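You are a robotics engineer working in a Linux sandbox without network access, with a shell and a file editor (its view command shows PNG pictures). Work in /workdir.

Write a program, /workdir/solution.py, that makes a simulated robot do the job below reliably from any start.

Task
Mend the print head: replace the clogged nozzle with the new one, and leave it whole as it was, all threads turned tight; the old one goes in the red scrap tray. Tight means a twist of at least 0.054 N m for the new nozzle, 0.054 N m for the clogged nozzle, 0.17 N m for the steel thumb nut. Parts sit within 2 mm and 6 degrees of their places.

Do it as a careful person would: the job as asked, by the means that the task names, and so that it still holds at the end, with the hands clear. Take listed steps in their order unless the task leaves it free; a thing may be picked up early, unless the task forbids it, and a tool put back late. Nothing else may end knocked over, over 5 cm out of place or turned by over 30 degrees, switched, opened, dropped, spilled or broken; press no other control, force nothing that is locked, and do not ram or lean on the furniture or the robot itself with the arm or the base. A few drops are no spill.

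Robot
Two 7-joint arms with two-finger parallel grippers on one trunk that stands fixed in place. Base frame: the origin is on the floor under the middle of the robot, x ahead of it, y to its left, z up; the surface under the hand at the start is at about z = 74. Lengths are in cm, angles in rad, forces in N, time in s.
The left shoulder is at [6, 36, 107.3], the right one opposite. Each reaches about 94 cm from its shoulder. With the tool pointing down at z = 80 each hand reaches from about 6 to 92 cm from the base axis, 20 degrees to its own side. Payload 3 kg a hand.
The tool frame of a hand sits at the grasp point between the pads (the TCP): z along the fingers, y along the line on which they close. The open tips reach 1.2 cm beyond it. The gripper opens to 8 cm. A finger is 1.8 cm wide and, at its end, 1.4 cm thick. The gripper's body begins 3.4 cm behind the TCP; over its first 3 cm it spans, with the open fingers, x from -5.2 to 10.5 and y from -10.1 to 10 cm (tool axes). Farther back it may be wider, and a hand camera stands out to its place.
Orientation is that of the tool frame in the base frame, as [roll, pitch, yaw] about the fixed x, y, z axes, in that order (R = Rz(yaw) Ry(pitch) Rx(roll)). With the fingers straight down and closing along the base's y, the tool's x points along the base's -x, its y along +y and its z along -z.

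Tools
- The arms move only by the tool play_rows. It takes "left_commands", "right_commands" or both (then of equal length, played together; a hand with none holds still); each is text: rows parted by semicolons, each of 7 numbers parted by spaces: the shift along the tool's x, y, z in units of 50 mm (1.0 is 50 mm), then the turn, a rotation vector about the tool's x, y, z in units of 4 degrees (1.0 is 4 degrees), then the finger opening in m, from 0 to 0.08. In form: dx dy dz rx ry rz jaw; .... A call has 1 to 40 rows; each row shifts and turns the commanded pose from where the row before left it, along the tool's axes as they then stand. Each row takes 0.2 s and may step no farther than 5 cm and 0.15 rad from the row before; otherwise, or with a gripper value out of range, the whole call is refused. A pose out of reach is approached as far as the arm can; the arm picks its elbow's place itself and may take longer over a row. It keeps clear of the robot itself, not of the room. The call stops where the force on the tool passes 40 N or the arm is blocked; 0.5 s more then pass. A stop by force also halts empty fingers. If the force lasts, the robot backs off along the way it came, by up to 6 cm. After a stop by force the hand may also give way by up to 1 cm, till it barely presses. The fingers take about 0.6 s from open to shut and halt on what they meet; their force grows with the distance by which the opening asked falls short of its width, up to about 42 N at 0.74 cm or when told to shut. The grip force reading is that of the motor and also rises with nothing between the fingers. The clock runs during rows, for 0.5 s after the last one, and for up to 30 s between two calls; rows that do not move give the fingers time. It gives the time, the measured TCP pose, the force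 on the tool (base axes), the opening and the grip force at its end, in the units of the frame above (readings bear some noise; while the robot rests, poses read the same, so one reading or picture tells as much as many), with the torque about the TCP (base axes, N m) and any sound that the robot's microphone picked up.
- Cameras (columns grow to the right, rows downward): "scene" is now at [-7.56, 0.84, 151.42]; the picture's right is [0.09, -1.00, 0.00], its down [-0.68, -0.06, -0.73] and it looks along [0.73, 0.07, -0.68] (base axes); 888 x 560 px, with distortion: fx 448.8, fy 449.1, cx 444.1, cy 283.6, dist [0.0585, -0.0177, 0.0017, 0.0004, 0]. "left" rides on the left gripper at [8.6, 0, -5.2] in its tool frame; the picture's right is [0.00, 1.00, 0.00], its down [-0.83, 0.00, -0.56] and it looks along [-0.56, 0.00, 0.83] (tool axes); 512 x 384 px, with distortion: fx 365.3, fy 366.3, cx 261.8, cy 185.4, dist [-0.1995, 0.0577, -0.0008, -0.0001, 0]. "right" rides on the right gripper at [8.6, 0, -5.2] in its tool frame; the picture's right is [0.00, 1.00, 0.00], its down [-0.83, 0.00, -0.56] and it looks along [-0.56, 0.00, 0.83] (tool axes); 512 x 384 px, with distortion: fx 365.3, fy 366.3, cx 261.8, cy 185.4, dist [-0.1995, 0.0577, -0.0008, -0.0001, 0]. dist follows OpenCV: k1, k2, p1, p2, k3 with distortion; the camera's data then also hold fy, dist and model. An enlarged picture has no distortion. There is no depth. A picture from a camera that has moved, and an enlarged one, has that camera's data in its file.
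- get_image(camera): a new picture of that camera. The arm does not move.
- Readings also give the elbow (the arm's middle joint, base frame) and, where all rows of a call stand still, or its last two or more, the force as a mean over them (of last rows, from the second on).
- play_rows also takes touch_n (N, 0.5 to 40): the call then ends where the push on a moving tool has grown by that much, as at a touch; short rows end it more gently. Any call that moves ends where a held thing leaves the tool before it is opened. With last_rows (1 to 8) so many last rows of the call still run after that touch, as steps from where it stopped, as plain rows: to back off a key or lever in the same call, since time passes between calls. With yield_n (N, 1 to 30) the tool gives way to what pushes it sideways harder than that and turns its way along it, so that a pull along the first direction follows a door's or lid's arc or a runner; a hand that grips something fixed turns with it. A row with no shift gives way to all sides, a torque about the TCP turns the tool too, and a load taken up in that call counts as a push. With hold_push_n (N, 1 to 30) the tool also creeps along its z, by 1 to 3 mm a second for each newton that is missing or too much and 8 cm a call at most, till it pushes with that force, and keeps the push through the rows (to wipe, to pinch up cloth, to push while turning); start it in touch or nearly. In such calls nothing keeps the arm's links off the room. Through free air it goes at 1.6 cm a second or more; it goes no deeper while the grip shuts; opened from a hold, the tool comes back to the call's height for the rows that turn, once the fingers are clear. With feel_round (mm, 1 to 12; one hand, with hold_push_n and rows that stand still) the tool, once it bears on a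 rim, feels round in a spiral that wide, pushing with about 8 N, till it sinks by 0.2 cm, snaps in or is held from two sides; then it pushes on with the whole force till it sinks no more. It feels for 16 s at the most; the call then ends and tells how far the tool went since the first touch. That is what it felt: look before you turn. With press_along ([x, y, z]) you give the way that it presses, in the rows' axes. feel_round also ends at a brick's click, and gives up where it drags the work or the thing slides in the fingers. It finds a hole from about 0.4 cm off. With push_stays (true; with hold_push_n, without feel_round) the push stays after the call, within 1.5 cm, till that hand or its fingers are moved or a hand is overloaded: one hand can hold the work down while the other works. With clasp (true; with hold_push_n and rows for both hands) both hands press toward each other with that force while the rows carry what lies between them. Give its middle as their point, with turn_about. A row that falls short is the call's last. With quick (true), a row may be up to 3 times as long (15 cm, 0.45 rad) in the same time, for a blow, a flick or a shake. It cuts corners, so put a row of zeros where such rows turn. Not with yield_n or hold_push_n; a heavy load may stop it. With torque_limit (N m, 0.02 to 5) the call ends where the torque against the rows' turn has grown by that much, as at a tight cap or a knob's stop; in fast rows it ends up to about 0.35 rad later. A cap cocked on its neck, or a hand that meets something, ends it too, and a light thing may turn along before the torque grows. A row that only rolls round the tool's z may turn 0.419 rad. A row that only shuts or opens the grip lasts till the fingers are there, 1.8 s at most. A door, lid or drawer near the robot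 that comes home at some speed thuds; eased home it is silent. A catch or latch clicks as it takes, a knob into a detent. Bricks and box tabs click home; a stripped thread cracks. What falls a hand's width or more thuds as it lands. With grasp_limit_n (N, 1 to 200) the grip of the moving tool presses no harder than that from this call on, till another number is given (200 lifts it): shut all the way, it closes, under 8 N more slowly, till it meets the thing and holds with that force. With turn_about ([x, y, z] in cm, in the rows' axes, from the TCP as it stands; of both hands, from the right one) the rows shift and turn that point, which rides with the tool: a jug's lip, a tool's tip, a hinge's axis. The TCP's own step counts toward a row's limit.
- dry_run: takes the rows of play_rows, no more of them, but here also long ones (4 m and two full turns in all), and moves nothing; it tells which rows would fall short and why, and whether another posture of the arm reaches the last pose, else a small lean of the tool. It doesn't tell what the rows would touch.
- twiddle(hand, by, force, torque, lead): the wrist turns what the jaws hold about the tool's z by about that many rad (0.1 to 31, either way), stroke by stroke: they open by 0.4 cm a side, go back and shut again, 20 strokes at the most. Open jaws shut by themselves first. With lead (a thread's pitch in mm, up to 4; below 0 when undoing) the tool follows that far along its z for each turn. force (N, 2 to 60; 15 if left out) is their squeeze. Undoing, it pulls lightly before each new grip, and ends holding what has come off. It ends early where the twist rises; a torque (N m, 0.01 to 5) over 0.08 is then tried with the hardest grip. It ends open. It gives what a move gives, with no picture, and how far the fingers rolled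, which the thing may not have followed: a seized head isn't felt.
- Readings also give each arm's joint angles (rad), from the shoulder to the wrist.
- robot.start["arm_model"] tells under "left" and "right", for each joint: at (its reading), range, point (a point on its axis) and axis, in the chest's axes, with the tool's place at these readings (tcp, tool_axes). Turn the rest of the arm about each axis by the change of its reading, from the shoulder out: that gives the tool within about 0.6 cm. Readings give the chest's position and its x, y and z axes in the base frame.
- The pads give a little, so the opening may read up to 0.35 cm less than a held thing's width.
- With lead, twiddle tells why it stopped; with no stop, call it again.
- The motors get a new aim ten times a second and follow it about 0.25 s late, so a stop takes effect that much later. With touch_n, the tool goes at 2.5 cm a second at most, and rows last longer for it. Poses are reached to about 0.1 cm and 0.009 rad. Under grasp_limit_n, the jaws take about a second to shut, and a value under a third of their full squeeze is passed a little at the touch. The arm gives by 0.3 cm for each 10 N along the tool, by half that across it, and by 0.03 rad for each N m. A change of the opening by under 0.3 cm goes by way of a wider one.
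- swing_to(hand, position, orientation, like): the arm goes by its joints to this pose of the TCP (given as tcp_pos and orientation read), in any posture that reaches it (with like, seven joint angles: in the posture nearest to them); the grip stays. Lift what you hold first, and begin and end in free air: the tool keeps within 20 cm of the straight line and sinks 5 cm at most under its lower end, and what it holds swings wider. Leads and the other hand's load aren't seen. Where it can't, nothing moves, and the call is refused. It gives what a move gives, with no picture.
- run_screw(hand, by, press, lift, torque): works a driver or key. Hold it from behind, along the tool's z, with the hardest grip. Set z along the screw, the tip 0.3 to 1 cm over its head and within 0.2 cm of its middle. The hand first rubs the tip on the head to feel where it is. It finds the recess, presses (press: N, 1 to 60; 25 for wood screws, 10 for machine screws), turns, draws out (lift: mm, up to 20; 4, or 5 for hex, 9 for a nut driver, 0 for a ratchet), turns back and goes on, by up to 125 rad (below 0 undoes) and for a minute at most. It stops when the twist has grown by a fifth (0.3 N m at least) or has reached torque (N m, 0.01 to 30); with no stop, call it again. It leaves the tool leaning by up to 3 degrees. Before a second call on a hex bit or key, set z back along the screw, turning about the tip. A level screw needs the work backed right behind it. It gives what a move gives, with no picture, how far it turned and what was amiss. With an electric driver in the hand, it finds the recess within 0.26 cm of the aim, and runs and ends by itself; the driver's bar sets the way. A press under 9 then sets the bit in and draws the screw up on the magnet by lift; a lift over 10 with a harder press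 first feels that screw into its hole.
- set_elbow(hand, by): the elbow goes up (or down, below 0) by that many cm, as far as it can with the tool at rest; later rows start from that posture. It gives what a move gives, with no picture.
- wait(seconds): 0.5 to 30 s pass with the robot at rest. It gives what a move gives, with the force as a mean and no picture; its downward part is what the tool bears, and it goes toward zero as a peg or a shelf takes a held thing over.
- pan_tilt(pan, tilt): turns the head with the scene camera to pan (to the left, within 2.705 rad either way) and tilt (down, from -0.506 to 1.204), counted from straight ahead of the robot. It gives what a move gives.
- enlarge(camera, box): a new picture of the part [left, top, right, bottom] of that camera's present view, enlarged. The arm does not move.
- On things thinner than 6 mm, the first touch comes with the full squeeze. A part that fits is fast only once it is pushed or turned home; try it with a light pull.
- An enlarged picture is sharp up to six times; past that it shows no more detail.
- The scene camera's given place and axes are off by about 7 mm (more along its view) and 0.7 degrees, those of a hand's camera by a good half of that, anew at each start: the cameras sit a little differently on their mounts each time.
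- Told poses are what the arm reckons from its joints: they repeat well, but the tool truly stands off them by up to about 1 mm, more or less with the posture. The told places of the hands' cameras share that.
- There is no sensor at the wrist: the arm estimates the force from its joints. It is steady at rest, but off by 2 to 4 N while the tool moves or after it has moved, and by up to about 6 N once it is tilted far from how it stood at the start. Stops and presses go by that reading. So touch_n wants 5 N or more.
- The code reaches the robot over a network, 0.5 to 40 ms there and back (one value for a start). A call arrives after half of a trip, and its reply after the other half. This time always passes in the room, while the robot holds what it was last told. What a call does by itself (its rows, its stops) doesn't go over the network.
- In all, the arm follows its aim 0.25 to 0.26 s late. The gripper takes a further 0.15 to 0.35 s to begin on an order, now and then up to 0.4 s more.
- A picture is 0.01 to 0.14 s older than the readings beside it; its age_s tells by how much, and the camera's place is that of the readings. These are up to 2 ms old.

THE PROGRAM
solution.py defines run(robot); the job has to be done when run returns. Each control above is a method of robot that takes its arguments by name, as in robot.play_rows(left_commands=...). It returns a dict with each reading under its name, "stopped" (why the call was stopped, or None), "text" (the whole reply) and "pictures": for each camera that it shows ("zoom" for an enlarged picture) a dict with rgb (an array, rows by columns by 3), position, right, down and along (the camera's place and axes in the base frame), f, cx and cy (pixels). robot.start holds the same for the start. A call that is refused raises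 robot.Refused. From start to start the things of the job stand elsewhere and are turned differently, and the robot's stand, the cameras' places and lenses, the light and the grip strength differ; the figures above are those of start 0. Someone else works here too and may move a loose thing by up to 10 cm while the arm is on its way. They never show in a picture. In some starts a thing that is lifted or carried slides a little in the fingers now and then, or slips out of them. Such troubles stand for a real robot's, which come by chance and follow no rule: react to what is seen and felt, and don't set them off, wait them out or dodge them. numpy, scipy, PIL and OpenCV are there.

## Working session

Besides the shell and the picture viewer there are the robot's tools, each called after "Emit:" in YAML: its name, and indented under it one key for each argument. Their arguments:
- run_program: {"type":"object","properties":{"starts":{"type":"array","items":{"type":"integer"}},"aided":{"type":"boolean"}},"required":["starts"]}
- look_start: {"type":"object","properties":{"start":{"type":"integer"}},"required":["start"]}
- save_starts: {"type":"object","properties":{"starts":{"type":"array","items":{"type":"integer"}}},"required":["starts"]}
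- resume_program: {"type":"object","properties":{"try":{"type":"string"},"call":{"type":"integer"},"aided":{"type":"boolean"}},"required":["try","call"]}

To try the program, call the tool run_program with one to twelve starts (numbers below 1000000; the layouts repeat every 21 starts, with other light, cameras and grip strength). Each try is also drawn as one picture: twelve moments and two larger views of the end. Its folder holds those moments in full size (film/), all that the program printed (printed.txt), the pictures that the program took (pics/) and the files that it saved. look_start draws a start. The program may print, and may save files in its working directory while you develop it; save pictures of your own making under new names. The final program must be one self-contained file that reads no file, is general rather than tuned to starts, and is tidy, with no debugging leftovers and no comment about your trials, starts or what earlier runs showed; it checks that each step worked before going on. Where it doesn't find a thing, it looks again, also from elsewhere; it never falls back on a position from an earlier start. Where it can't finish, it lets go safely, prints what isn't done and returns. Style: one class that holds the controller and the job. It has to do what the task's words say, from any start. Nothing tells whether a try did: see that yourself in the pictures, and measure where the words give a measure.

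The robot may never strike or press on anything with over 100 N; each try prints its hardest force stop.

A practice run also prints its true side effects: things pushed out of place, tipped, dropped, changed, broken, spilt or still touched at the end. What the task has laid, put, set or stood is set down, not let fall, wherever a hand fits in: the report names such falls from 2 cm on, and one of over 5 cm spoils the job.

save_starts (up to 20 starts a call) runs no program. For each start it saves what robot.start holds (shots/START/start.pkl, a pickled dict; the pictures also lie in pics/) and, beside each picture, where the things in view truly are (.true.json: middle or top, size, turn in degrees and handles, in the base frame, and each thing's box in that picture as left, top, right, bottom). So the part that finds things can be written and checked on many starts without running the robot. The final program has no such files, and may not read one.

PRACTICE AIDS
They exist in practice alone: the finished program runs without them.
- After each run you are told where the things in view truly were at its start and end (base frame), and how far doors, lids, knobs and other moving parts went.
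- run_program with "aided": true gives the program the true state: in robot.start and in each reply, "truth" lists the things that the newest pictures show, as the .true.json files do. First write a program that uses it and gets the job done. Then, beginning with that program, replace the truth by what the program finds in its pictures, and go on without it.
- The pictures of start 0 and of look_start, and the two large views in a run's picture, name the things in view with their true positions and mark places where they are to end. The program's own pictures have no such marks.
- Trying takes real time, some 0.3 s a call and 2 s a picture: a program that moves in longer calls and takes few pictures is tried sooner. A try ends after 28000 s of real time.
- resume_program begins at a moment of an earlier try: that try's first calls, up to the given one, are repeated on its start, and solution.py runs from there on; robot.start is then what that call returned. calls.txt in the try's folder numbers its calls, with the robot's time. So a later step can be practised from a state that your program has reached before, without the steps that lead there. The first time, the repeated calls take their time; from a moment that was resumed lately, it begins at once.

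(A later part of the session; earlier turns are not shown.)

```bash
cd /workdir && ls && wc -l src/*.py && cat dev/build.py && cat dev/hook.py
```

```text
dev
lab
pics
runs
shots
solution.py
src
src_v1
src_v2
start0
tmp
  704 src/0_head.py
  246 src/1_motion.py
  267 src/2_see.py
  455 src/3_job.py
 1672 total
"""build.py [final] | [until=N] [verbose] [resume=runs/xxx:step] [extra=file]"""
import sys,glob,pickle,zlib,base64
a=dict(x.split('=') if '=' in x else (x,1) for x in sys.argv[1:])
src=''.join(open(f).read() for f in sorted(glob.glob('/workdir/src/[0-9]_*.py')))
if 'final' not in a:
    res=None
    if 'resume' in a:
        d,i=a['resume'].split(':'); n,st=pickle.load(open(f'/workdir/{d}/state_{i}.pkl','rb'))
        if 'view' in a:
            n=int(a['view']); w=pickle.load(open(f'/workdir/{d}/view_{n}.pkl','rb')); import numpy as np
            st.update(lies=w['lies'],mounted=w['mounted'],head=w['head'],held=None,hand=w['camera'],aim=None)
            name,rough=pickle.load(open(f'/workdir/{d}/stance_{n}.pkl','rb'))[:2]; st['missing']={name:rough}; st['lies'].pop(name,None)
        st.setdefault('heard','')
        for v in list(st['lenses'].values())+([st['chart'].view] if st['chart'] else []):
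            for k in('masks','hsv','tone'): vars(v).pop(k,None)
            v.rgb=v.rgb*0
        res=(base64.b64encode(zlib.compress(pickle.dumps(st))).decode(),int(i),n); print('resume at call',n)
    src+=f"\nRESUME={res!r}\nUNTIL={a.get('until',99)}\nVERBOSE={'verbose' in a}\nEXTRA=None\nDROPS={a.get('drops',0)}\nSEED={a.get('seed',0)}\n"+open('/workdir/dev/hook.py').read()
    if 'extra' in a: src+=open(a['extra']).read()
open('/workdir/solution.py','w').write(src); compile(src,'s','exec')


# ================= dev harness =================
import pickle as _pk, time as _t, traceback as _tb, base64 as _b64, zlib as _z, sys as _sys
np.set_printoptions(precision=2, suppress=True, linewidth=200)
_log = open('log.txt', 'w')
def L(*a):
    print(*a, file=_log); _log.flush()
def _short(x):
    if not x: return ''
    return 'TOUCH' if 'as much as was as' in x else 'SLIP' if 'left the tool' in x else x[:200]
class Proxy:
    def __init__(s, robot, n0=0):
        s.__dict__.update(r=robot, n=n0, truth={}, t=0, job=None)
    def __getattr__(s, name):
        f = getattr(s.r, name)
        if name in ('start', 'Refused'): return f
        def g(**kw):
            o = f(**kw); s.n += 1; s.t = o.get('time', s.t)
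            if 'truth' in o and o.get('pictures'):
                s.truth = {}
                for t in o['truth']:
                    if 'centre' in t or 'top' in t: s.truth[t['name']] = t
            if name == 'play_rows':
                h = 'left' if 'left_commands' in kw else 'right'
                odd = {k: v for k, v in o.items() if k in ('heard',) or 'reach' in k}
                if o['stopped'] or odd or VERBOSE:
                    L('   #%d t%.0f' % (s.n, s.t), _sys._getframe(3).f_code.co_name, _sys._getframe(4).f_code.co_name, o[h+'_tcp_pos'], 'F', o[h+'_wrist_force'], 'w', o[h+'_gripper_width'], 'T', o[h+'_torque'][2], _short(o['stopped']), str(odd)[:400] if odd else '')
            return o
        return g
_TN = {'thumb nut': 'steel thumb nut', 'heater cover': 'silicone heater cover', 'scrap tray': 'red scrap tray'}
def _tru(job, thing):
    t = job.robot.truth.get(_TN.get(thing.name, thing.name))
    return t and (t.get('centre', t.get('top')), t.get('yaw'), t.get('tilt'))
def _est(thing, pose):
    c = to_world(pose, vec(0.45, -0.8, 1) if thing is DUCT else thing.solids[:, 7].max() / 2 * UP)
    return '%s yaw %.0f tilt %.1f' % (c, heading(pose[1][:, 0]) / DEG - 90, np.arccos(np.clip(pose[1][2, 2], -1, 1)) / DEG)
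_search, _fit, _knurl = search, fit, knurl
_J = []
def search(view, thing, poses, radius):
    r = _search(view, thing, poses, radius); who = _sys._getframe(1).f_code.co_name
    if who not in ('scan', 'locate', 'judged', '<listcomp>'): L('      search', who.replace('close_look', 'close_look' if radius > 0.1 else 'verify'), thing.name, '%.2f' % r[0])
    return r
def fit(views, thing, pose, *a, **k):
    r = _fit(views, thing, pose, *a, **k); job = _J[0]; who = _sys._getframe(1).f_code.co_name.replace('<genexpr>', 'look')
    if who in ('judged', '<listcomp>'): return r
    if who == 'check_load' and a[-1][0] < 0.13: return r
    L('      fit', who, thing.name, 'v%s' % getattr(views[-1], 'id', '?'), '%.2f' % r[0], 'moved', to_world(r[1], thing.grip) - to_world(pose, thing.grip),
      _est(thing, r[1]), 'TRUE', _tru(job, thing))
    _pk.dump((thing, pose, r[1], a, k, views[-1].pose, views[-1].blockers), open('fit_%s_%s.pkl' % (getattr(views[-1], 'id', 'x'), thing.name.split()[0]), 'wb'))
    return r
_best = locate
def locate(views, part, rough, floor):
    r = _best(views, part, rough, floor); L('      stance', part.name, [v.id for v in views], '%.2f' % r[0], _est(part, r[1]), 'axis', r[1][1][:, 2], 'TRUE', _tru(_J[0], part))
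    _pk.dump((part.name, rough, [v.id for v in views], [v.blockers for v in views]), open('stance_%d.pkl' % views[-1].id, 'wb')); return r
def knurl(view, part, pose):
    r = _knurl(view, part, pose); L('      knurl %.3f %.0f' % (abs(r), np.angle(r) / DEG)); return r
class Dev(Repair):
    def look(s, camera, point=None, half=0.0):
        v = Repair.look(s, camera, point, half); v.id = s.robot.n
        _pk.dump(dict(jpg=cv2.imencode('.png', v.rgb[..., ::-1])[1], told=v.told, tool=v.tool, f=v.f, centre=v.centre, fix=s.fixes[camera].copy(), camera=camera,
                      blockers=v.blockers, truth=s.robot.truth, head=s.head, mounted=[p.name for p in s.mounted], lies=dict(s.lies), held=s.held,
                      who=_sys._getframe(1).f_code.co_name, now={k: x for k, x in s.now.items() if k not in ('pictures', 'truth', 'text')}), open('view_%d.pkl' % v.id, 'wb'))
        return v
    def scan(s, view, thing, *a, **k):
        r = Repair.scan(s, view, thing, *a, **k)
        L('      scan', thing.name, 'v%s' % view.id, len(r), ['%.2f %s' % (sc, _est(thing, p)) for sc, p in r[:3]], 'TRUE', _tru(s, thing)); return r
    def choose(s, options, obstacles, *a):
        t = _t.time(); r = Repair.choose(s, options, obstacles, *a)
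        if _sys._getframe(1).f_code.co_name != 'plan_makeshift': L('    choose', _sys._getframe(1).f_code.co_name, len(options), r and '%s %s yaw %.0f pitch %.0f roll %.0f cost %.2f room %s spare %.1f' % (r.hand, r.station[:3], r.station[3] / DEG, r.station[4] / DEG, r.station[5] / DEG, r.cost, np.array(s.room(s.reachable(r.station, r.hand), obstacles)), s.spare_reach(r.hand, r.station)), '%.1fs' % (_t.time() - t))
        return r
    def plan_makeshift(s, part, least):
        r = Repair.plan_makeshift(s, part, least)
        if r: L('    MAKESHIFT', r.hand, r.station[:3], r.station[3:] / DEG, 'open %.1f cost %.1f' % (r.extra, r.cost), np.array(s.room(s.reachable(r.station, r.hand), s.obstacles(r.extra, part))))
        return r
def _trace(name):
    def f(s, *a, **k):
        L('  >', name, '#%d t%.0f' % (s.robot.n, s.robot.t), *[x.name for x in a if hasattr(x, 'name')])
        r = getattr(Repair, name)(s, *a, **k)
        if name == 'calibrate' or name == 'touch_head': L('    fix', s.fixes[s.hand][:3], s.fixes[s.hand][3:] / DEG, 'head', s.head[0], '%.2f' % (heading(s.head[1][:, 0]) / DEG))
        if name == 'check_load' and s.held: L('      load', _est(s.held.part, s.load_pose()))
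        if isinstance(r, (bool, np.bool_, float)): L('  <', name, r)
        return r
    setattr(Dev, name, f)
for _n in 'calibrate touch_head find examine miss pick_up park set_in scrap unscrew tighten pull_off follows lower press drag let_go close_on seen_seated put_away check_load'.split():
    if hasattr(Repair, _n): _trace(_n)
def _events():
    x = open('log.txt').read()
    print({k: x.count(v) for k, v in dict(drops='DROPPED', injected='INJECT', finds='> find', misses='> miss', parks='> park', setins='> set_in', makeshifts='MAKESHIFT', presses='> press', reach='out of reach').items() if v in x})
def _dropped(s):
    r = Repair.dropped(s)
    if r: L('  DROPPED', '#%d' % s.robot.n, s.missing)
    return r
Dev.dropped = _dropped
_count = {}
def _play(s, stations, jaws=None, **o):
    if s.held and _sys._getframe(1).f_code.co_name == 'travel': L('    carry', s.held.part.name, len(stations), 'top %.0f' % max(x[2] for x in stations))
    if DROPS and s.held and not o and len(stations) > 4 and jaws is None and _sys._getframe(1).f_code.co_name == 'travel':
        part = s.held.part
        if _count.get(part.name, 0) < 2 and _J[1].random() < DROPS:
            _count[part.name] = _count.get(part.name, 0) + 1
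            k = int(_J[1].integers(0, len(stations) - 1)); way = list(stations[:k + 3])
            way += [way[-1]] * (k + 9 - len(way))
            L('  INJECT', part.name, way[k][:3])
            Repair.play(s, way, [0] * k + [part.opening + 0.5] * 3 + [0] * 6)
            return False
    return Repair.play(s, stations, jaws, **o)
Dev.play = _play
def _state(job):
    d = {k: v for k, v in vars(job).items() if k != 'robot'}
    d['mounted'] = [p.name for p in job.mounted]; d['now'] = None
    return d
def run(robot):
    px = Proxy(robot, RESUME[2] if RESUME else 0); t0 = _t.time()
    if RESUME:
        job = Dev.__new__(Dev); vars(job).update(_pk.loads(_z.decompress(_b64.b64decode(RESUME[0])))); job.robot = px; job.now = robot.start
        job.mounted = [THINGS[n] for n in job.mounted]
        if job.aim is None:
            job.now = px.wait(seconds=0.5); job.aim = {h: job.tool(h) for h in SIDE}; job.jaw = {h: min(job.width(h), 8.0) for h in SIDE}
    else: job = Dev(px)
    _J[:] = [job, np.random.default_rng(int(abs(robot.start['left_tcp_pos'][0]) * 1000) + SEED)]
    for i, (name, step) in enumerate(job.steps()):
        if RESUME and i < RESUME[1]: continue
        if i >= UNTIL: break
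        L('==', i, name, '#%d t%.0f real %.0f' % (px.n, px.t, _t.time() - t0))
        _pk.dump((px.n, _state(job)), open('state_%d.pkl' % i, 'wb'))
        try: step()
        except Exception as e:
            L(_tb.format_exc()); print('FAILED', name, '#%d' % px.n, repr(e)[:150]); _events(); job.give_up(); return
    if EXTRA: EXTRA(job)
    _events(); print('done #%d t%.0f real %.0f' % (px.n, px.t, _t.time() - t0))
```

```bash
cd /workdir && cat src/0_head.py
```

```text
"""Replaces the clogged nozzle of a print head and puts the head together again.

Lengths are in cm, angles in rad. A pose is a pair (position, rotation matrix).
"""
from contextlib import suppress
from functools import lru_cache, partial
from itertools import product
from types import SimpleNamespace as Record

import cv2
import numpy as np
from numpy.lib.stride_tricks import sliding_window_view
from scipy.ndimage import distance_transform_edt, map_coordinates, median_filter
from scipy.optimize import least_squares
from scipy.spatial.transform import Rotation

DEG = np.pi / 180
UP = np.array([0.0, 0.0, 1.0])
SIDE = {'left': -1, 'right': 1}
BENCH = 74.0                # rough height of the work surface; a touch refines it
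YAWS = np.arange(0, 360, 10) * DEG
ATTEMPTS = 12
NUDGES = (0, 0), (0.12, 0), (-0.12, 0), (0, 0.1), (0, -0.1), (0.25, 0), (-0.25, 0), (0.4, 0)
CELL = 0.5                  # grid of the chart of obstacles
LIKELY, SURE = 0.28, 0.45   # scores of a search
ANY, STEEL, BLACK, RED, ORANGE, BRASS, BLUE, PURPLE, SOOT, TAPE = range(10)


# ---------------------------------------------------------------- geometry

def vec(*values):
    return np.array(values, float)


def turn(rotvec):
    return cv2.Rodrigues(np.asarray(rotvec, float))[0]


def angle_between(a, b):
    return np.linalg.norm(Rotation.from_matrix(a.T @ b).as_rotvec())


def wrap(angle, period=2 * np.pi):
    return (angle + period / 2) % period - period / 2


def heading(direction):
    return np.arctan2(direction[1], direction[0])


def attitude(yaw, pitch=0.0, roll=0.0):
    """Tool axes. At yaw 0 the camera is on the robot's side; a pitch raises it, a roll tips the closing line."""
    return turn(yaw * UP) @ np.diag([-1.0, 1.0, -1.0]) @ turn([roll, 0, 0]) @ turn([0, pitch, 0])


def station_at(position, yaw=0.0, pitch=0.0, roll=0.0):
    """A station is a hand's position and its three angles."""
    return np.r_[position, yaw, pitch, roll]


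def pose_of(station):
    return station[:3].copy(), attitude(*station[3:])


def raised(station, height):
    return station + station_at(height * UP)


def drawn_back(station, height):
    """The station raised within the plane between its fingers, so that neither comes to hide what lies there."""
    across = attitude(*station[3:])[:, 1]
    way = UP - across[2] * across
    return station + station_at(height * way / way[2])


def between(start, goal, step, angle_step=0.13):
    """The stations on a straight way, without its start."""
    change = goal - start
    count = int(max(np.linalg.norm(change[:3]) / step, np.abs(change[3:]).sum() / angle_step)) + 1
    return [start + change * (k + 1) / count for k in range(count)]


def to_world(pose, points):
    return points @ pose[1].T + pose[0]


def to_local(pose, points):
    return (points - pose[0]) @ pose[1]


def compose(pose, inner):
    return to_world(pose, inner[0]), pose[1] @ inner[1]


def relative(pose, other):
    return to_local(pose, other[0]), pose[1].T @ other[1]


def cylinder(r, z0, z1, colour=ANY, x=0, y=0, top=None):
    return x, y, 0, 0, r, r if top is None else top, z0, z1, colour


def block(x0, x1, y0, y1, z0, z1, colour=ANY, r=0):
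    return (x0 + x1) / 2, (y0 + y1) / 2, (x1 - x0) / 2 - r, (y1 - y0) / 2 - r, r, r, z0, z1, colour


def shape(solids, holes=(), name='', **facts):
    """Solids are upright prisms with rounded corners; holes are flat ones that only add an edge."""
    return Record(name=name, solids=np.array(solids, float), holes=np.array(holes, float).reshape(-1, 9), **facts)


def distances(solids, points):
    """Signed distance from each point to each of the solids."""
    x, y, half_x, half_y, r0, r1, z0, z1 = solids.T[:8].astype(np.float32)
    px, py, pz = np.moveaxis(points.astype(np.float32)[..., None], -2, 0)
    qx, qy = np.abs(px - x) - half_x, np.abs(py - y) - half_y
    radius = r0 + (r1 - r0) * np.clip((pz - z0) / (z1 - z0 + 1e-6), 0, 1)
    flat = np.hypot(np.maximum(qx, 0), np.maximum(qy, 0)) + np.minimum(np.maximum(qx, qy), 0) - radius
    tall = np.maximum(z0 - pz, pz - z1)
    return np.hypot(np.maximum(flat, 0), np.maximum(tall, 0)) + np.minimum(np.maximum(flat, tall), 0)


def distance(solids, points):
    return distances(solids, points).min(-1, initial=np.inf)


def rim(solid, step, level):
    """Points and tangents round a solid, at a level from 0 (foot) to 1 (top)."""
    return traced_rim(tuple(solid), step, level)


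@lru_cache(maxsize=None)
def traced_rim(solid, step, level):
    x, y, half_x, half_y, r0, r1, z0, z1 = solid[:8]
    points, tangents = [], []
    for k, signs in enumerate(((1, 1), (-1, 1), (-1, -1), (1, -1))):
        corner = vec(x, y) + vec(half_x, half_y) * signs
        arc, side = max(3, int(1.6 * r0 / step)) if r0 else 1, int(2 * (half_x, half_y)[k % 2] / step)
        a = np.r_[k + (np.arange(arc) + 0.5) / arc, np.full(side, k + 1)] * np.pi / 2
        run = np.r_[np.zeros(arc), (np.arange(side) + 0.5) / max(side, 1) * 2 * (half_x, half_y)[k % 2]]
        along = np.c_[-np.sin(a), np.cos(a)]
        points.append(corner + (r0 + level * (r1 - r0)) * np.c_[np.cos(a), np.sin(a)] + run[:, None] * along)
        tangents.append(along)
    points, tangents = np.vstack(points), np.vstack(tangents)
    return np.c_[points, np.full(len(points), z0 + level * (z1 - z0))], np.c_[tangents, np.zeros(len(points))]


def outline(thing, eye, step):
    """Points and tangents of the edges that a shape may show to an eye, in its own frame."""
    edges = [rim(hole, step / 2, 1) for hole in thing.holes]
    for solid in thing.solids:
        foot, top = rim(solid, step, 0), rim(solid, step, 1)
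        edges += [foot, top]
        bearing = wrap(heading((foot[0] - eye).T) - heading(solid[:2] - eye[:2]))
        count = int((solid[7] - solid[6]) / step)
        for k in (bearing.argmin(), bearing.argmax()) if count else ():
            rise = top[0][k] - foot[0][k]
            edges.append((foot[0][k] + np.outer((np.arange(count) + 0.5) / count, rise),
                          np.tile(rise / np.linalg.norm(rise), (count, 1))))
    return [np.vstack(column) for column in zip(*edges)]


def skin(thing, step):
    """Points spread over the faces of a shape, and the colour that each should have."""
    points, colours = [], []
    for solid in thing.solids:
        count = max(1, int((solid[7] - solid[6]) / step))
        rings = [rim(solid, step, (k + 0.5) / count)[0] for k in range(count)]
        for level in (0, 1):
            edge = rim(solid, step, level)[0]
            rings += [edge.mean(0) + share * (edge - edge.mean(0))[::skip] for share, skip in ((0.8, 1), (0.5, 2))]
        points += rings
        colours += [solid[8]] * sum(map(len, rings))
    points, colours = np.vstack(points), np.array(colours, int)
    keep = distance(thing.holes, points) > 0.05
    return points[keep], colours[keep]


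def hidden(bodies, eye, points):
    """Which points lie behind one of the bodies, each a pair (shape, pose), as seen from the eye."""
    covered = np.zeros(len(points), bool)
    if not len(points):
        return covered
    sight = eye - points
    sight = sight / np.linalg.norm(sight, axis=1)[:, None]
    probes = points + sight * np.r_[np.arange(0.06, 0.8, 0.12), np.arange(0.8, 8, 0.3)][:, None, None]
    middles = probes.mean(1)
    spreads = np.linalg.norm(probes - middles[:, None], axis=2).max(1)
    for thing, pose in bodies:
        near = distances(thing.solids, to_local(pose, middles)) < spreads[:, None]
        if near.any():
            tested = to_local(pose, probes[near.any(1)][:, ~covered])
            covered[~covered] = (distance(thing.solids[near.any(0)], tested) < -0.02).any(0)
    return covered


# ---------------------------------------------------------------- the things

def nozzle(name, colour):
    return shape([cylinder(0.245, 0, 2.18, STEEL), cylinder(0.73, 2.18, 3.09, colour),
                  cylinder(0.36, 3.09, 3.5, colour), cylinder(0.36, 3.5, 4.02, colour, top=0.13)],
                 name=name, colour=colour, size=4.0, seat=vec(0, 0, 4.4), grip=vec(0, 0, 2.63), depth=0.85,
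                 width=1.41, opening=2.3, squeeze=20, lead=0.1, turns=4.0, stroke=193 * DEG, teeth=14, wrench=30,
                 band=0.9, entry=2.1, slack=0.9, span=(-50, 85), tilts=(0, 90))


OLD = nozzle('clogged nozzle', SOOT)
NEW = nozzle('new nozzle', BRASS)
NUT = shape([cylinder(0.8, 0, 0.85, STEEL), cylinder(1.18, 0.85, 1.9, STEEL)],
            [cylinder(0.28, 1.9, 1.9), cylinder(0.28, 0, 0)],
            name='thumb nut', colour=STEEL, size=2.6, seat=vec(0, -5, 6.6), grip=vec(0, 0, 1.38), depth=0.55,
            width=2.3, opening=3.1, squeeze=20, lead=0.08, turns=6.25, stroke=101 * DEG, teeth=16, wrench=40,
            band=1.05, entry=1.0, slack=0.25, span=(-25, 50), tilts=(0, 180, 90, 64))
COVER = shape([cylinder(1.3, 0, 2.3, BLUE)], [cylinder(0.5, 2.3, 2.3), cylinder(1.0, 0, 0)],
              name='heater cover', colour=BLUE, size=3.0, seat=vec(0, 0, 5.5), grip=vec(0, 0, 1.4), depth=0.6,
              width=2.55, opening=3.6, squeeze=15, lead=0, turns=0,
              band=1.8, entry=2.9, slack=0.2, span=(-25, 50), tilts=(0, 180, 90))
DUCT = shape([cylinder(2.09, 0, 2, ORANGE), block(-0.8, 0.8, -5.8, 4.3, 0, 0.4, ORANGE),
              block(1.5, 2.97, -0.86, 0.86, 0, 1.37, ORANGE)],
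             [cylinder(0.87, 2, 2), cylinder(0.32, 0.4, 0.4, y=-5), cylinder(0.43, 0.4, 0.4, y=3.5),
              cylinder(1.6, 0, 0)],
             name='cooling duct', colour=ORANGE, size=10.0, seat=vec(0, 0, 6.2), grip=vec(0.45, 0, 1.4), depth=0.6,
             width=5.03, opening=6.5, squeeze=20, lead=0, turns=0,
             band=1.2, entry=2.2, slack=0.2, span=(-40, 80), tilts=(0, 180, 90, -90))
TRAY = shape([block(-4.3, 4.3, -5.3, 5.3, 0, 0.4, RED, r=1)]
             + [block(x - 0.15, x + 0.15, -4.9, 4.9, 0, 2.5, RED) for x in (-4.15, 4.15)]
             + [block(-3.9, 3.9, y - 0.15, y + 0.15, 0, 2.5, RED) for y in (-5.15, 5.15)],
             name='scrap tray', colour=RED, size=11.0, grip=vec(0, 0, 1.3), tilts=(0,))
FRAME = shape([block(-3.96, 5.36, -6.16, 6.16, 0, 0.6, PURPLE, r=0.2), block(-2.2, 2.2, -5.8, 4.28, 2.5, 2.75, STEEL),
               block(2.28, 4.17, -1.75, 1.75, 0.6, 4), block(-1.67, 1.67, 2.82, 4.18, 2.75, 6.13, BLACK, r=0.15),
               cylinder(0.33, 6.2, 6.95, STEEL, y=3.5), cylinder(0.78, 2.8, 6.2, BLACK, y=-5),
               cylinder(0.24, 6.2, 7.3, STEEL, y=-5), cylinder(1.38, 3, 5.1, RED), cylinder(1.25, 5.3, 5.5, STEEL),
               cylinder(1, 5.5, 6.5, BRASS), block(-1.9, 4.2, 2.18, 2.88, 0.6, 2, PURPLE),
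               block(-1.9, 4.2, -2.88, -2.18, 0.6, 2, PURPLE), block(-2.6, -2.05, 0.8, 1.7, 1.2, 2.1, BRASS, r=0.25)],
              [cylinder(0.29, 6.5, 6.5)], name='print head')
THINGS = {thing.name: thing for thing in (OLD, NEW, NUT, COVER, DUCT, TRAY)}


def assembly(parts):
    """The print head with these parts in their seats."""
    def seated(rows, part):
        return rows + np.r_[part.seat[:2], 0, 0, 0, 0, part.seat[2], part.seat[2], 0]
    return shape(np.vstack([FRAME.solids] + [seated(part.solids, part) for part in parts]),
                 np.vstack([FRAME.holes] + [seated(part.holes, part) for part in parts]),
                 name=FRAME.name, colour=ORANGE if DUCT in parts else PURPLE, size=13.0, grip=vec(0, 0, 7.3), tilts=(0,))


@lru_cache(maxsize=None)
def gripper(opening):
    """The hand in its tool frame."""
    solids = [block(-1.9, 1.9, -10.1, 10.1, -4.4, -3.4), block(-3.1, 3.1, -10.1, 10.1, -11.3, -4.4),
              block(-5.2, -2.8, -2.2, 2.2, -8.2, -4.4), block(7.6, 10.5, -1.5, 1.5, -8.3, -5.1),
              cylinder(4.6, -17, -11.3), cylinder(6, -26, -17)]
    for side in (-1, 1):
        for inner, outer, z0, z1 in ((0, 1.4, -0.6, 1.2), (0.2, 2, -1.4, -0.6), (0.5, 2.7, -3.4, -1.4)):
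            solids.append(block(-0.95, 0.95, *sorted(side * (opening / 2 + vec(inner, outer))), z0, z1))
    return shape(solids)


def wire(thing, step):
    """Points along the foot, waist and top of each solid."""
    return np.vstack([rim(solid, max(step, solid[2:5].max() / 8), level)[0]
                      for solid in thing.solids for level in (0, 0.5, 1)])


def orientations(thing, tilts):
    """Rotations that give a thing each of these tilts (degrees) toward every side."""
    def yaws(tilt):
        return YAWS[:18 if thing is TRAY else None] if thing.size > 5 else YAWS[::2] if tilt % 180 else [0]
    return [turn(yaw * UP) @ turn([0, tilt * DEG, 0]) for tilt in tilts for yaw in yaws(tilt)]


def grip_height(thing, axes):
    """How high the thing's grip point is over its lowest point."""
    return -((wire(thing, 0.3) - thing.grip) @ axes[2]).min()


def placed(thing, point, axes):
    """The pose that has the thing's grip point at this point."""
    return point - axes @ thing.grip, axes


def spun(thing, pose, rotvec):
    """The pose after a turn about the thing's grip point."""
    pivot, spin = to_world(pose, thing.grip), turn(rotvec)
    return pivot + spin @ (pose[0] - pivot), spin @ pose[1]


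def grip_yaws(part, pose):
    """The yaws of a hand whose fingers close across the part."""
    if part is DUCT:
        return heading(pose[1][:, 0]) + vec(90, -90) * DEG if abs(pose[1][2, 0]) < 0.7 else vec()
    return YAWS if abs(pose[1][2, 2]) > 0.98 else heading(pose[1][:, 2]) + vec(0, 180) * DEG


def lowest_height(axes, opening):
    """How low over a floor the TCP of a hand with these axes may come."""
    return np.abs(axes[2]) @ vec(0.95, opening / 2 + 1.4, 1.2) + 0.17


def squared(part, pose, width):
    """A part's pose in the tool frame between shut pads: centred, and no more askew than their opening allows."""
    across = pose[1][:, 0] if part is DUCT else np.cross(pose[1][:, 2], np.cross([0, 1, 0], pose[1][:, 2]))
    skew = np.cross(across, [0, np.sign(across[1]), 0]) / np.linalg.norm(across)
    allowed = max(0, width - part.width - 0.06) / (0.7 * part.band)
    pose = spun(part, pose, skew * max(0, 1 - allowed / (np.linalg.norm(skew) + 1e-9)))
    return pose[0] - to_world(pose, part.grip) * [0, 1, 0], pose[1]


def purchase(part, pose):
    """The length of the part's gripping band that lies well between the pads, from its pose in the tool frame."""
    x, _, z = to_world(pose, part.grip + np.linspace(-0.5, 0.5, 11)[:, None] * part.band * UP).T
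    return part.band * np.clip((0.85 - np.maximum(np.abs(x), np.abs(z - 0.3))) / 0.25, 0, 1).mean()


def upright_pitch(axis):
    """The hand's pitch at which a part stands upright, given the part's axis in the tool frame."""
    return np.arctan2(axis[0], -axis[2])


# ---------------------------------------------------------------- pictures

def make_view(picture, tool=np.eye(3), fix=np.zeros(6)):
    """A pinhole picture; fix is the camera's error of place and turn, in the axes of tool."""
    rgb = np.asarray(picture['rgb'])
    axes = np.array([picture['right'], picture['down'], picture['along']], float).T
    view = Record(rgb=rgb, tone=cv2.GaussianBlur(np.sqrt(rgb.astype(np.float32)), (0, 0), 1), tool=tool,
< truncated lines 328-423 >
..., warp, (2 * half + 1,) * 2)

    def patches(image, pixels):
        u, v = np.clip(np.round(pixels * shrink - origin).astype(int), reach, 2 * half - reach).T
        return sliding_window_view(image, (len(shifts),) * 2)[v - reach, u - reach]

    tone, inside = window(view.tone), cv2.erode(window(np.ones(view.rgb.shape[:2])), np.ones((3, 3))) > 0.99
    gx, gy = (cv2.Sobel(tone, -1, *order) / 4 for order in ((1, 0), (0, 1)))
    field = ((gx + 1j * gy) ** 2).sum(-1) * inside
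    field = np.complex64(field / (np.abs(field) + 0.15))
    faces, colours = skin(thing, thing.size / 10)
    masks = {colour: window(palette(view)[colour]) for colour in set(colours) - {ANY}}
    fresh, own = window(fresh_colour(view, thing)), colours == thing.colour
    compass = np.c_[np.cos(YAWS[::2]), np.sin(YAWS[::2])]
    for pose in poses:
        points, tangents = visible_edges(view, thing, pose, thing.size / 20)
        shown = in_view(view, thing, pose, faces) & (colours != ANY)
        if len(points) < 12 or (shown & own).sum() < 3:
            yield 0.0, pose
            continue
        pixels, normals = edge_normals(view, pose, points, tangents)
        edges = (patches(field, pixels) * np.complex64((normals @ [1, -1j]) ** 2)[:, None, None]).real
        sectors = np.array_split(heading(normals.T * np.sign(normals[:, 1])).argsort(), 3)
        score = np.maximum(edges.mean(0) + np.min([edges[sector].mean(0) for sector in sectors], 0), 0) / 2
        pixels = project(view, to_world(pose, faces))
        if thing.colour != STEEL:
            ring = pixels[own][(pixels[own] @ compass.T).argmax(0)] + (0.08 * thing.size * scale + 1) * compass
            score = ((score + 0.3) / 1.3 * (1 - patches(fresh, ring).mean(0)) ** 2
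                     * np.minimum(1, 3 * patches(fresh, pixels[shown & own]).mean(0)))
        score *= sum(patches(mask, pixels[shown & (colours == colour)]).sum(0)
                     for colour, mask in masks.items()) / shown.sum() * min(1, 4 * shown.mean())
        row, column = np.unravel_index(score.argmax(), score.shape)
        centre = to_world(pose, thing.grip)
        moved = on_plane(view, project(view, centre) + shifts[[column, row]] / shrink, centre[2])
        yield float(score[row, column]), placed(thing, moved, pose[1])


def best_of(results):
    return max(results, key=lambda result: result[0])


def search(view, thing, poses, radius):
    return best_of(matches(view, thing, poses, radius))


def match_edges(view, thing, pose, reach):
    """Pairs the shape's visible edge points with the picture's edges within reach of them."""
    points, tangents = visible_edges(view, thing, pose, min(thing.size / 30, 0.2))
    pixels, normals = edge_normals(view, pose, points, tangents)
    scale = pixels_per_cm(view, pose[0])
    span = max(3, int(reach * scale))
    steps = np.arange(-span - 1, span + 2)
    lines = pixels[:, None] + normals[:, None] * steps[:, None]
    inside = ((lines > 1) & (lines < vec(*view.rgb.shape[1::-1]) - 2)).all((1, 2))
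    points, pixels, normals, lines = points[inside], pixels[inside], normals[inside], lines[inside]
    if len(points) < 12:
        return None
    profile = sum(cv2.remap(view.tone, np.float32(lines + aside * normals[:, None, ::-1] * [1, -1]), None,
                            cv2.INTER_LINEAR) for aside in (-2, 0, 2)) / 3
    slope, steps = np.linalg.norm(profile[:, 2:] - profile[:, :-2], axis=-1), steps[1:-1]
    peak = np.pad((slope[:, 1:-1] >= slope[:, 2:]) & (slope[:, 1:-1] >= slope[:, :-2]), ((0, 0), (1, 1)))
    merit = peak * np.minimum(slope, 2.5) * np.exp(-(steps / span) ** 2)
    k = np.clip(merit.argmax(1), 1, len(steps) - 2)
    before, at, after = (slope[np.arange(len(k)), k + offset] for offset in (-1, 0, 1))
    offset = steps[k] + np.clip(0.5 * (before - after) / np.minimum(before - 2 * at + after, -1e-6), -0.5, 0.5)
    strength = at * (merit.max(1) > 0)
    return Record(view=view, points=points, pixels=pixels + normals * offset[:, None], normals=normals, scale=scale,
                  weight=np.clip(strength - 0.15, 0, 1), strong=strength > 0.3)


def misfit(pairs, pose):
    """How far each edge point is from its edge in the picture, in cm."""
    return ((project(pairs.view, to_world(pose, pairs.points)) - pairs.pixels) * pairs.normals).sum(1) / pairs.scale


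def softened(gaps):
    """Errors with less weight on the large ones, which mostly come from wrong pairs."""
    return np.sign(gaps) * np.sqrt(np.log1p(gaps ** 2))


def fit(views, thing, pose, freedom, axes=np.eye(3), reaches=(0.25, 0.12, 0.06, 0.06)):
    """Pulls a pose onto the pictures' edges; gives (share of the edges that agree, pose).

    freedom is the likely error along and about the given axes; 0 holds that direction fixed.
    """
    freedom = np.array(freedom, float)
    free = freedom > 0

    def moved(values):
        change = np.zeros(6)
        change[free] = values * freedom[free]
        position, turned = spun(thing, pose, axes @ change[3:])
        return position + axes @ change[:3], turned

    values = np.zeros(free.sum())
    for reach in reaches:
        found = [pairs for pairs in (match_edges(view, thing, moved(values), reach) for view in views) if pairs]
        if not found:
            return 0.0, pose

        def errors(trial):
            gaps = np.concatenate([pairs.weight * misfit(pairs, moved(trial)) for pairs in found]) / (reach / 4)
            return np.r_[softened(gaps) * reach / 0.2, trial]
        values = least_squares(errors, values, max_nfev=12).x
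    agree = np.concatenate([pairs.strong & (np.abs(misfit(pairs, moved(values))) < 0.04 + 1 / pairs.scale)
                            for pairs in found])
    return agree.mean(), moved(values)


def adjust(views, thing, poses, rough, height_error):
    """Finds a hand camera's error and the pose of an upright thing together, from its pose in each view.

    The thing's breadth is left a little free, since rounded edges make it look narrower than its shape.
    """
    def place(values, breadth=1.0):
        return rough[0] + values[6:9], turn(values[9] * UP) @ rough[1] * [breadth, breadth, 1]

    values, likely = np.zeros(11), vec(0.5, 0.5, 0.5, 0.005, 0.005, 0.005, 9, 9, height_error, 1, 0.02) / 8
    for reach in (0.1, 0.12, 0.06, 0.06):
        found = [pairs for pairs in map(partial(match_edges, reach=reach), views, [thing] * len(views), poses) if pairs]

        def errors(trial):
            for view in views:
                corrected(view, trial[:6])
            gaps = np.concatenate([pairs.weight * misfit(pairs, place(trial, 1 + trial[10])) for pairs in found])
            return np.r_[softened(gaps / 0.02), trial / likely]
        values = least_squares(errors, values, x_scale='jac').x
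        errors(values)
        poses = [place(values)] * len(views)
    return values[:6], place(values)


def crossing(views, points):
    """Where the lines of sight through these points come nearest to each other, and by how far they miss."""
    rays = [point - view.pose[0] for view, point in zip(views, points)]
    across = [np.eye(3) - np.outer(ray, ray) / (ray @ ray) for ray in rays]
    middle = np.linalg.solve(sum(across), sum(map(np.dot, across, points)))
    return middle, np.linalg.norm(across[0] @ (middle - points[0]))


def sunk(part, pose, floor):
    """By how much more than a picture's error the pose puts the part under the floor."""
    return max(0, floor - 0.3 - to_world(pose, wire(part, 0.5))[:, 2].min())


def judged(views, part, pose, floor):
    """Fits a part's pose, and takes a tilt near one of its resting tilts to be that; gives (confidence, pose)."""
    share, pose = fit(views, part, pose, (0.3, 0.3, 0.3, 0.1, 0.1, 0.1 * (part is DUCT)))
    gap = min(vec(*part.tilts) * DEG - np.arccos(np.clip(pose[1][2, 2], -1, 1)), key=abs)
    if abs(gap) < 8 * DEG:
        pose = spun(part, pose, gap * turn(heading(pose[1][:, 2]) * UP)[:, 1])
        share, pose = fit(views, part, pose, (0.1, 0.1, 0.1, 0, 0, 0.02), reaches=(0.1, 0.06))
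    score = np.mean([search(view, part, [pose], 0.1)[0] for view in views])
    return share * min(1, score / 0.35) - 0.05 * (abs(gap) > 8 * DEG) - 0.5 * sunk(part, pose, floor), pose


def locate(views, part, centre, floor):
    """Finds a part near a point in views from two sides, however it is turned; gives (confidence, pose)."""
    if part is DUCT:
        spins = [spin @ turn(lean * DEG * np.cross(spin[2], [0, 1, 0]))
                 for spin in orientations(part, part.tilts) for lean in (0, -20, 20)]
    else:
        spins = orientations(part, part.tilts + (30, 60, 120, 150))
    for radius in (1.5 if part is NUT else 3, 0.8):
        trials, poses = [], [placed(part, centre, spin) for spin in spins]
        for spin, *hits in zip(spins, *(matches(view, part, poses, radius) for view in views)):
            point, miss = crossing(views, [to_world(pose, part.grip) for _, pose in hits])
            doubt = 0.2 * (miss + sunk(part, placed(part, point, spin), floor))
            trials.append((np.mean([score for score, _ in hits]) - doubt, point, spin))
        trials.sort(key=lambda trial: -trial[0])
        centre = trials[0][1]
    best = best_of(judged(views, part, placed(part, point, spin), floor) for _, point, spin in trials[:8])
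    for angle in (20, 10, 10):
        if 0.25 < best[0] < 0.75:
            axes = best[1][1].T[:3 if part is DUCT else 2]
            best = best_of([best] + [judged(views, part, spun(part, best[1], angle * DEG * axis), floor)
                                     for axis in np.vstack([axes, -axes])])
    return best


def roughness(view):
    soft = cv2.GaussianBlur(view.tone, (0, 0), 1)
    return np.sqrt(sum((cv2.Sobel(soft, -1, *order) / 4) ** 2 for order in ((1, 0), (0, 1))).sum(-1))


def plain_bench(view):
    palette(view)
    _, sat, val = view.hsv
    plain = (sat < 0.16) & (val > 0.5) & (roughness(view) < 0.45)
    return cv2.morphologyEx(plain.astype(np.uint8), cv2.MORPH_OPEN, np.ones((3, 3)))


def silhouettes(view, bodies, margin, colours=range(TAPE)):
    """The pixels that the bodies' solids of these colours cover."""
    mask = np.zeros(view.rgb.shape[:2], np.uint8)
    for thing, pose in bodies:
        thickness = max(1, int(2 * margin * pixels_per_cm(view, pose[0])))
        for solid in thing.solids[np.isin(thing.solids[:, 8], colours)]:
            corners = to_world(pose, np.vstack([rim(solid, 1, level)[0] for level in (0, 1)]))
            if to_local(view.pose, corners)[:, 2].min() > 1:
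                hull = cv2.convexHull(np.int32(project(view, corners)))
                cv2.polylines(cv2.fillConvexPoly(mask, hull, 1), [hull], True, 1, thickness)
    return mask > 0


def sample(view, mask, points, outside):
    pixels = np.float32(project(view, points)).reshape(-1, points.shape[-2], 2)
    return cv2.remap(mask, pixels, None, cv2.INTER_NEAREST, borderValue=outside).reshape(points.shape[:-1]) > 0


def skyline(view, known, place):
    """The pixels of bare bench round a place, and a function for the greatest height that the outlines allow.

    Dark things are taken to rise straight from their foot, and sheets of paper to lean back.
    """
    eye, plain = view.pose[0], plain_bench(view)
    tape = cv2.dilate(np.uint8(palette(view)[BRASS]), np.ones((9, 9)))
    _, labels, stats, _ = cv2.connectedComponentsWithStats(plain | tape | silhouettes(view, known, 0.9), None, 4)
    large = stats[:, 4] > 150 * pixels_per_cm(view, place) ** 2
    clear = np.uint8(large[labels] & (labels > 0))
    clear = cv2.morphologyEx(cv2.dilate(clear, np.ones((5, 5))), cv2.MORPH_CLOSE, np.ones((7, 7)))
    bearings, ranges = np.arange(-70, 70, 0.25) * DEG, np.arange(35, 140, 0.4)
    ground = np.r_[eye[:2], place[2]] + ranges[:, None] * np.c_[np.cos(bearings), np.sin(bearings), 0 * bearings][:, None]
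    free = sample(view, clear, ground, 0)
    pale = sample(view, np.uint8((view.hsv[1] < 0.2) & (view.hsv[2] > 0.8)), ground, 0)

    def last(marks):
        return np.maximum.accumulate(np.where(marks, ranges, 0), 1)

    def bound(marks):
        beyond = np.minimum.accumulate(np.where(marks, ranges, 1e4)[:, ::-1], 1)[:, ::-1]
        return (eye[2] - place[2]) * (1 - ranges / beyond)

    front = last(free)
    pale &= ranges - front > 0.5
    walls = median_filter(bound(free | pale) * (last(pale) <= front), (7, 1))
    heights = np.minimum(bound(free), np.maximum(walls, 2.2 * (ranges - front)))
    heights *= (front > 0) & ~sample(view, clear, ground, 1)

    def height_at(points):
        x, y, _ = np.moveaxis(points - eye, -1, 0)
        index = [np.interp(values, axis, np.arange(len(axis)))
                 for values, axis in ((np.arctan2(y, x), bearings), (np.hypot(x, y), ranges))]
        return map_coordinates(heights, index, order=0)

    return plain & clear, height_at


def seeds(view, thing, z):
    """Pixels at which the thing may be: patches of its colour, or for bare steel, grey patches that aren't plain.

    Patches of the right size come first, and among them those nearest to the middle of the picture.
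    """
    mask = np.uint8(fresh_colour(view, thing))
    if thing.colour == STEEL:
        mask &= (roughness(view) > 0.45) & ~silhouettes(view, view.blockers, 0.2, [ANY, BLACK])
        mask &= cv2.erode(np.uint8((view.hsv[1] < 0.35) & (view.hsv[2] > 0.3) & ~view.masks[PURPLE]), np.ones((5, 5)))
        mask = cv2.morphologyEx(mask, cv2.MORPH_CLOSE, np.ones((5, 5)))
    count, labels, stats, centres = cv2.connectedComponentsWithStats(mask)
    whole, pieces = [], []
    for k in range(1, count):
        size = thing.size * pixels_per_cm(view, on_plane(view, centres[k], z))
        if not 0.01 < stats[k, 4] / size ** 2 < 6:
            continue
        if stats[k, 2:4].max() < 1.4 * size:
            (whole if stats[k, 4] > 0.04 * size ** 2 else pieces).append(centres[k])
            continue
        pixels = np.argwhere(labels == k)[:, ::-1]
        cells = (pixels // (0.6 * size)) @ [1, 1000]
        pieces += [pixels[cells == cell].mean(0) for cell in np.unique(cells) if (cells == cell).sum() > size ** 2 / 50]
    middle = vec(*mask.shape[::-1]) / 2
    return [pixel for group in (whole, pieces) for pixel in sorted(group, key=lambda at: np.linalg.norm(at - middle))]


def knurl(view, part, pose):
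    """The light and dark of the teeth on the side of a part that faces the camera, by their bearing."""
    solid = part.solids[1]
    bearings = np.round(heading(view.pose[0] - pose[0]) / (10 * DEG)) * 10 * DEG + np.arange(-50, 51) * DEG
    ring = solid[4] * np.c_[np.cos(bearings), np.sin(bearings), 0 * bearings]
    points = pose[0] + ring + (solid[6] + np.linspace(0.2, 0.8, 12)[:, None, None] * (solid[7] - solid[6])) * UP
    shade = cv2.remap(view.tone, np.float32(project(view, points)), None, cv2.INTER_LINEAR).mean((0, 2))
    return (shade * np.hanning(len(shade))) @ np.exp(1j * part.teeth * bearings) / len(shade)
```

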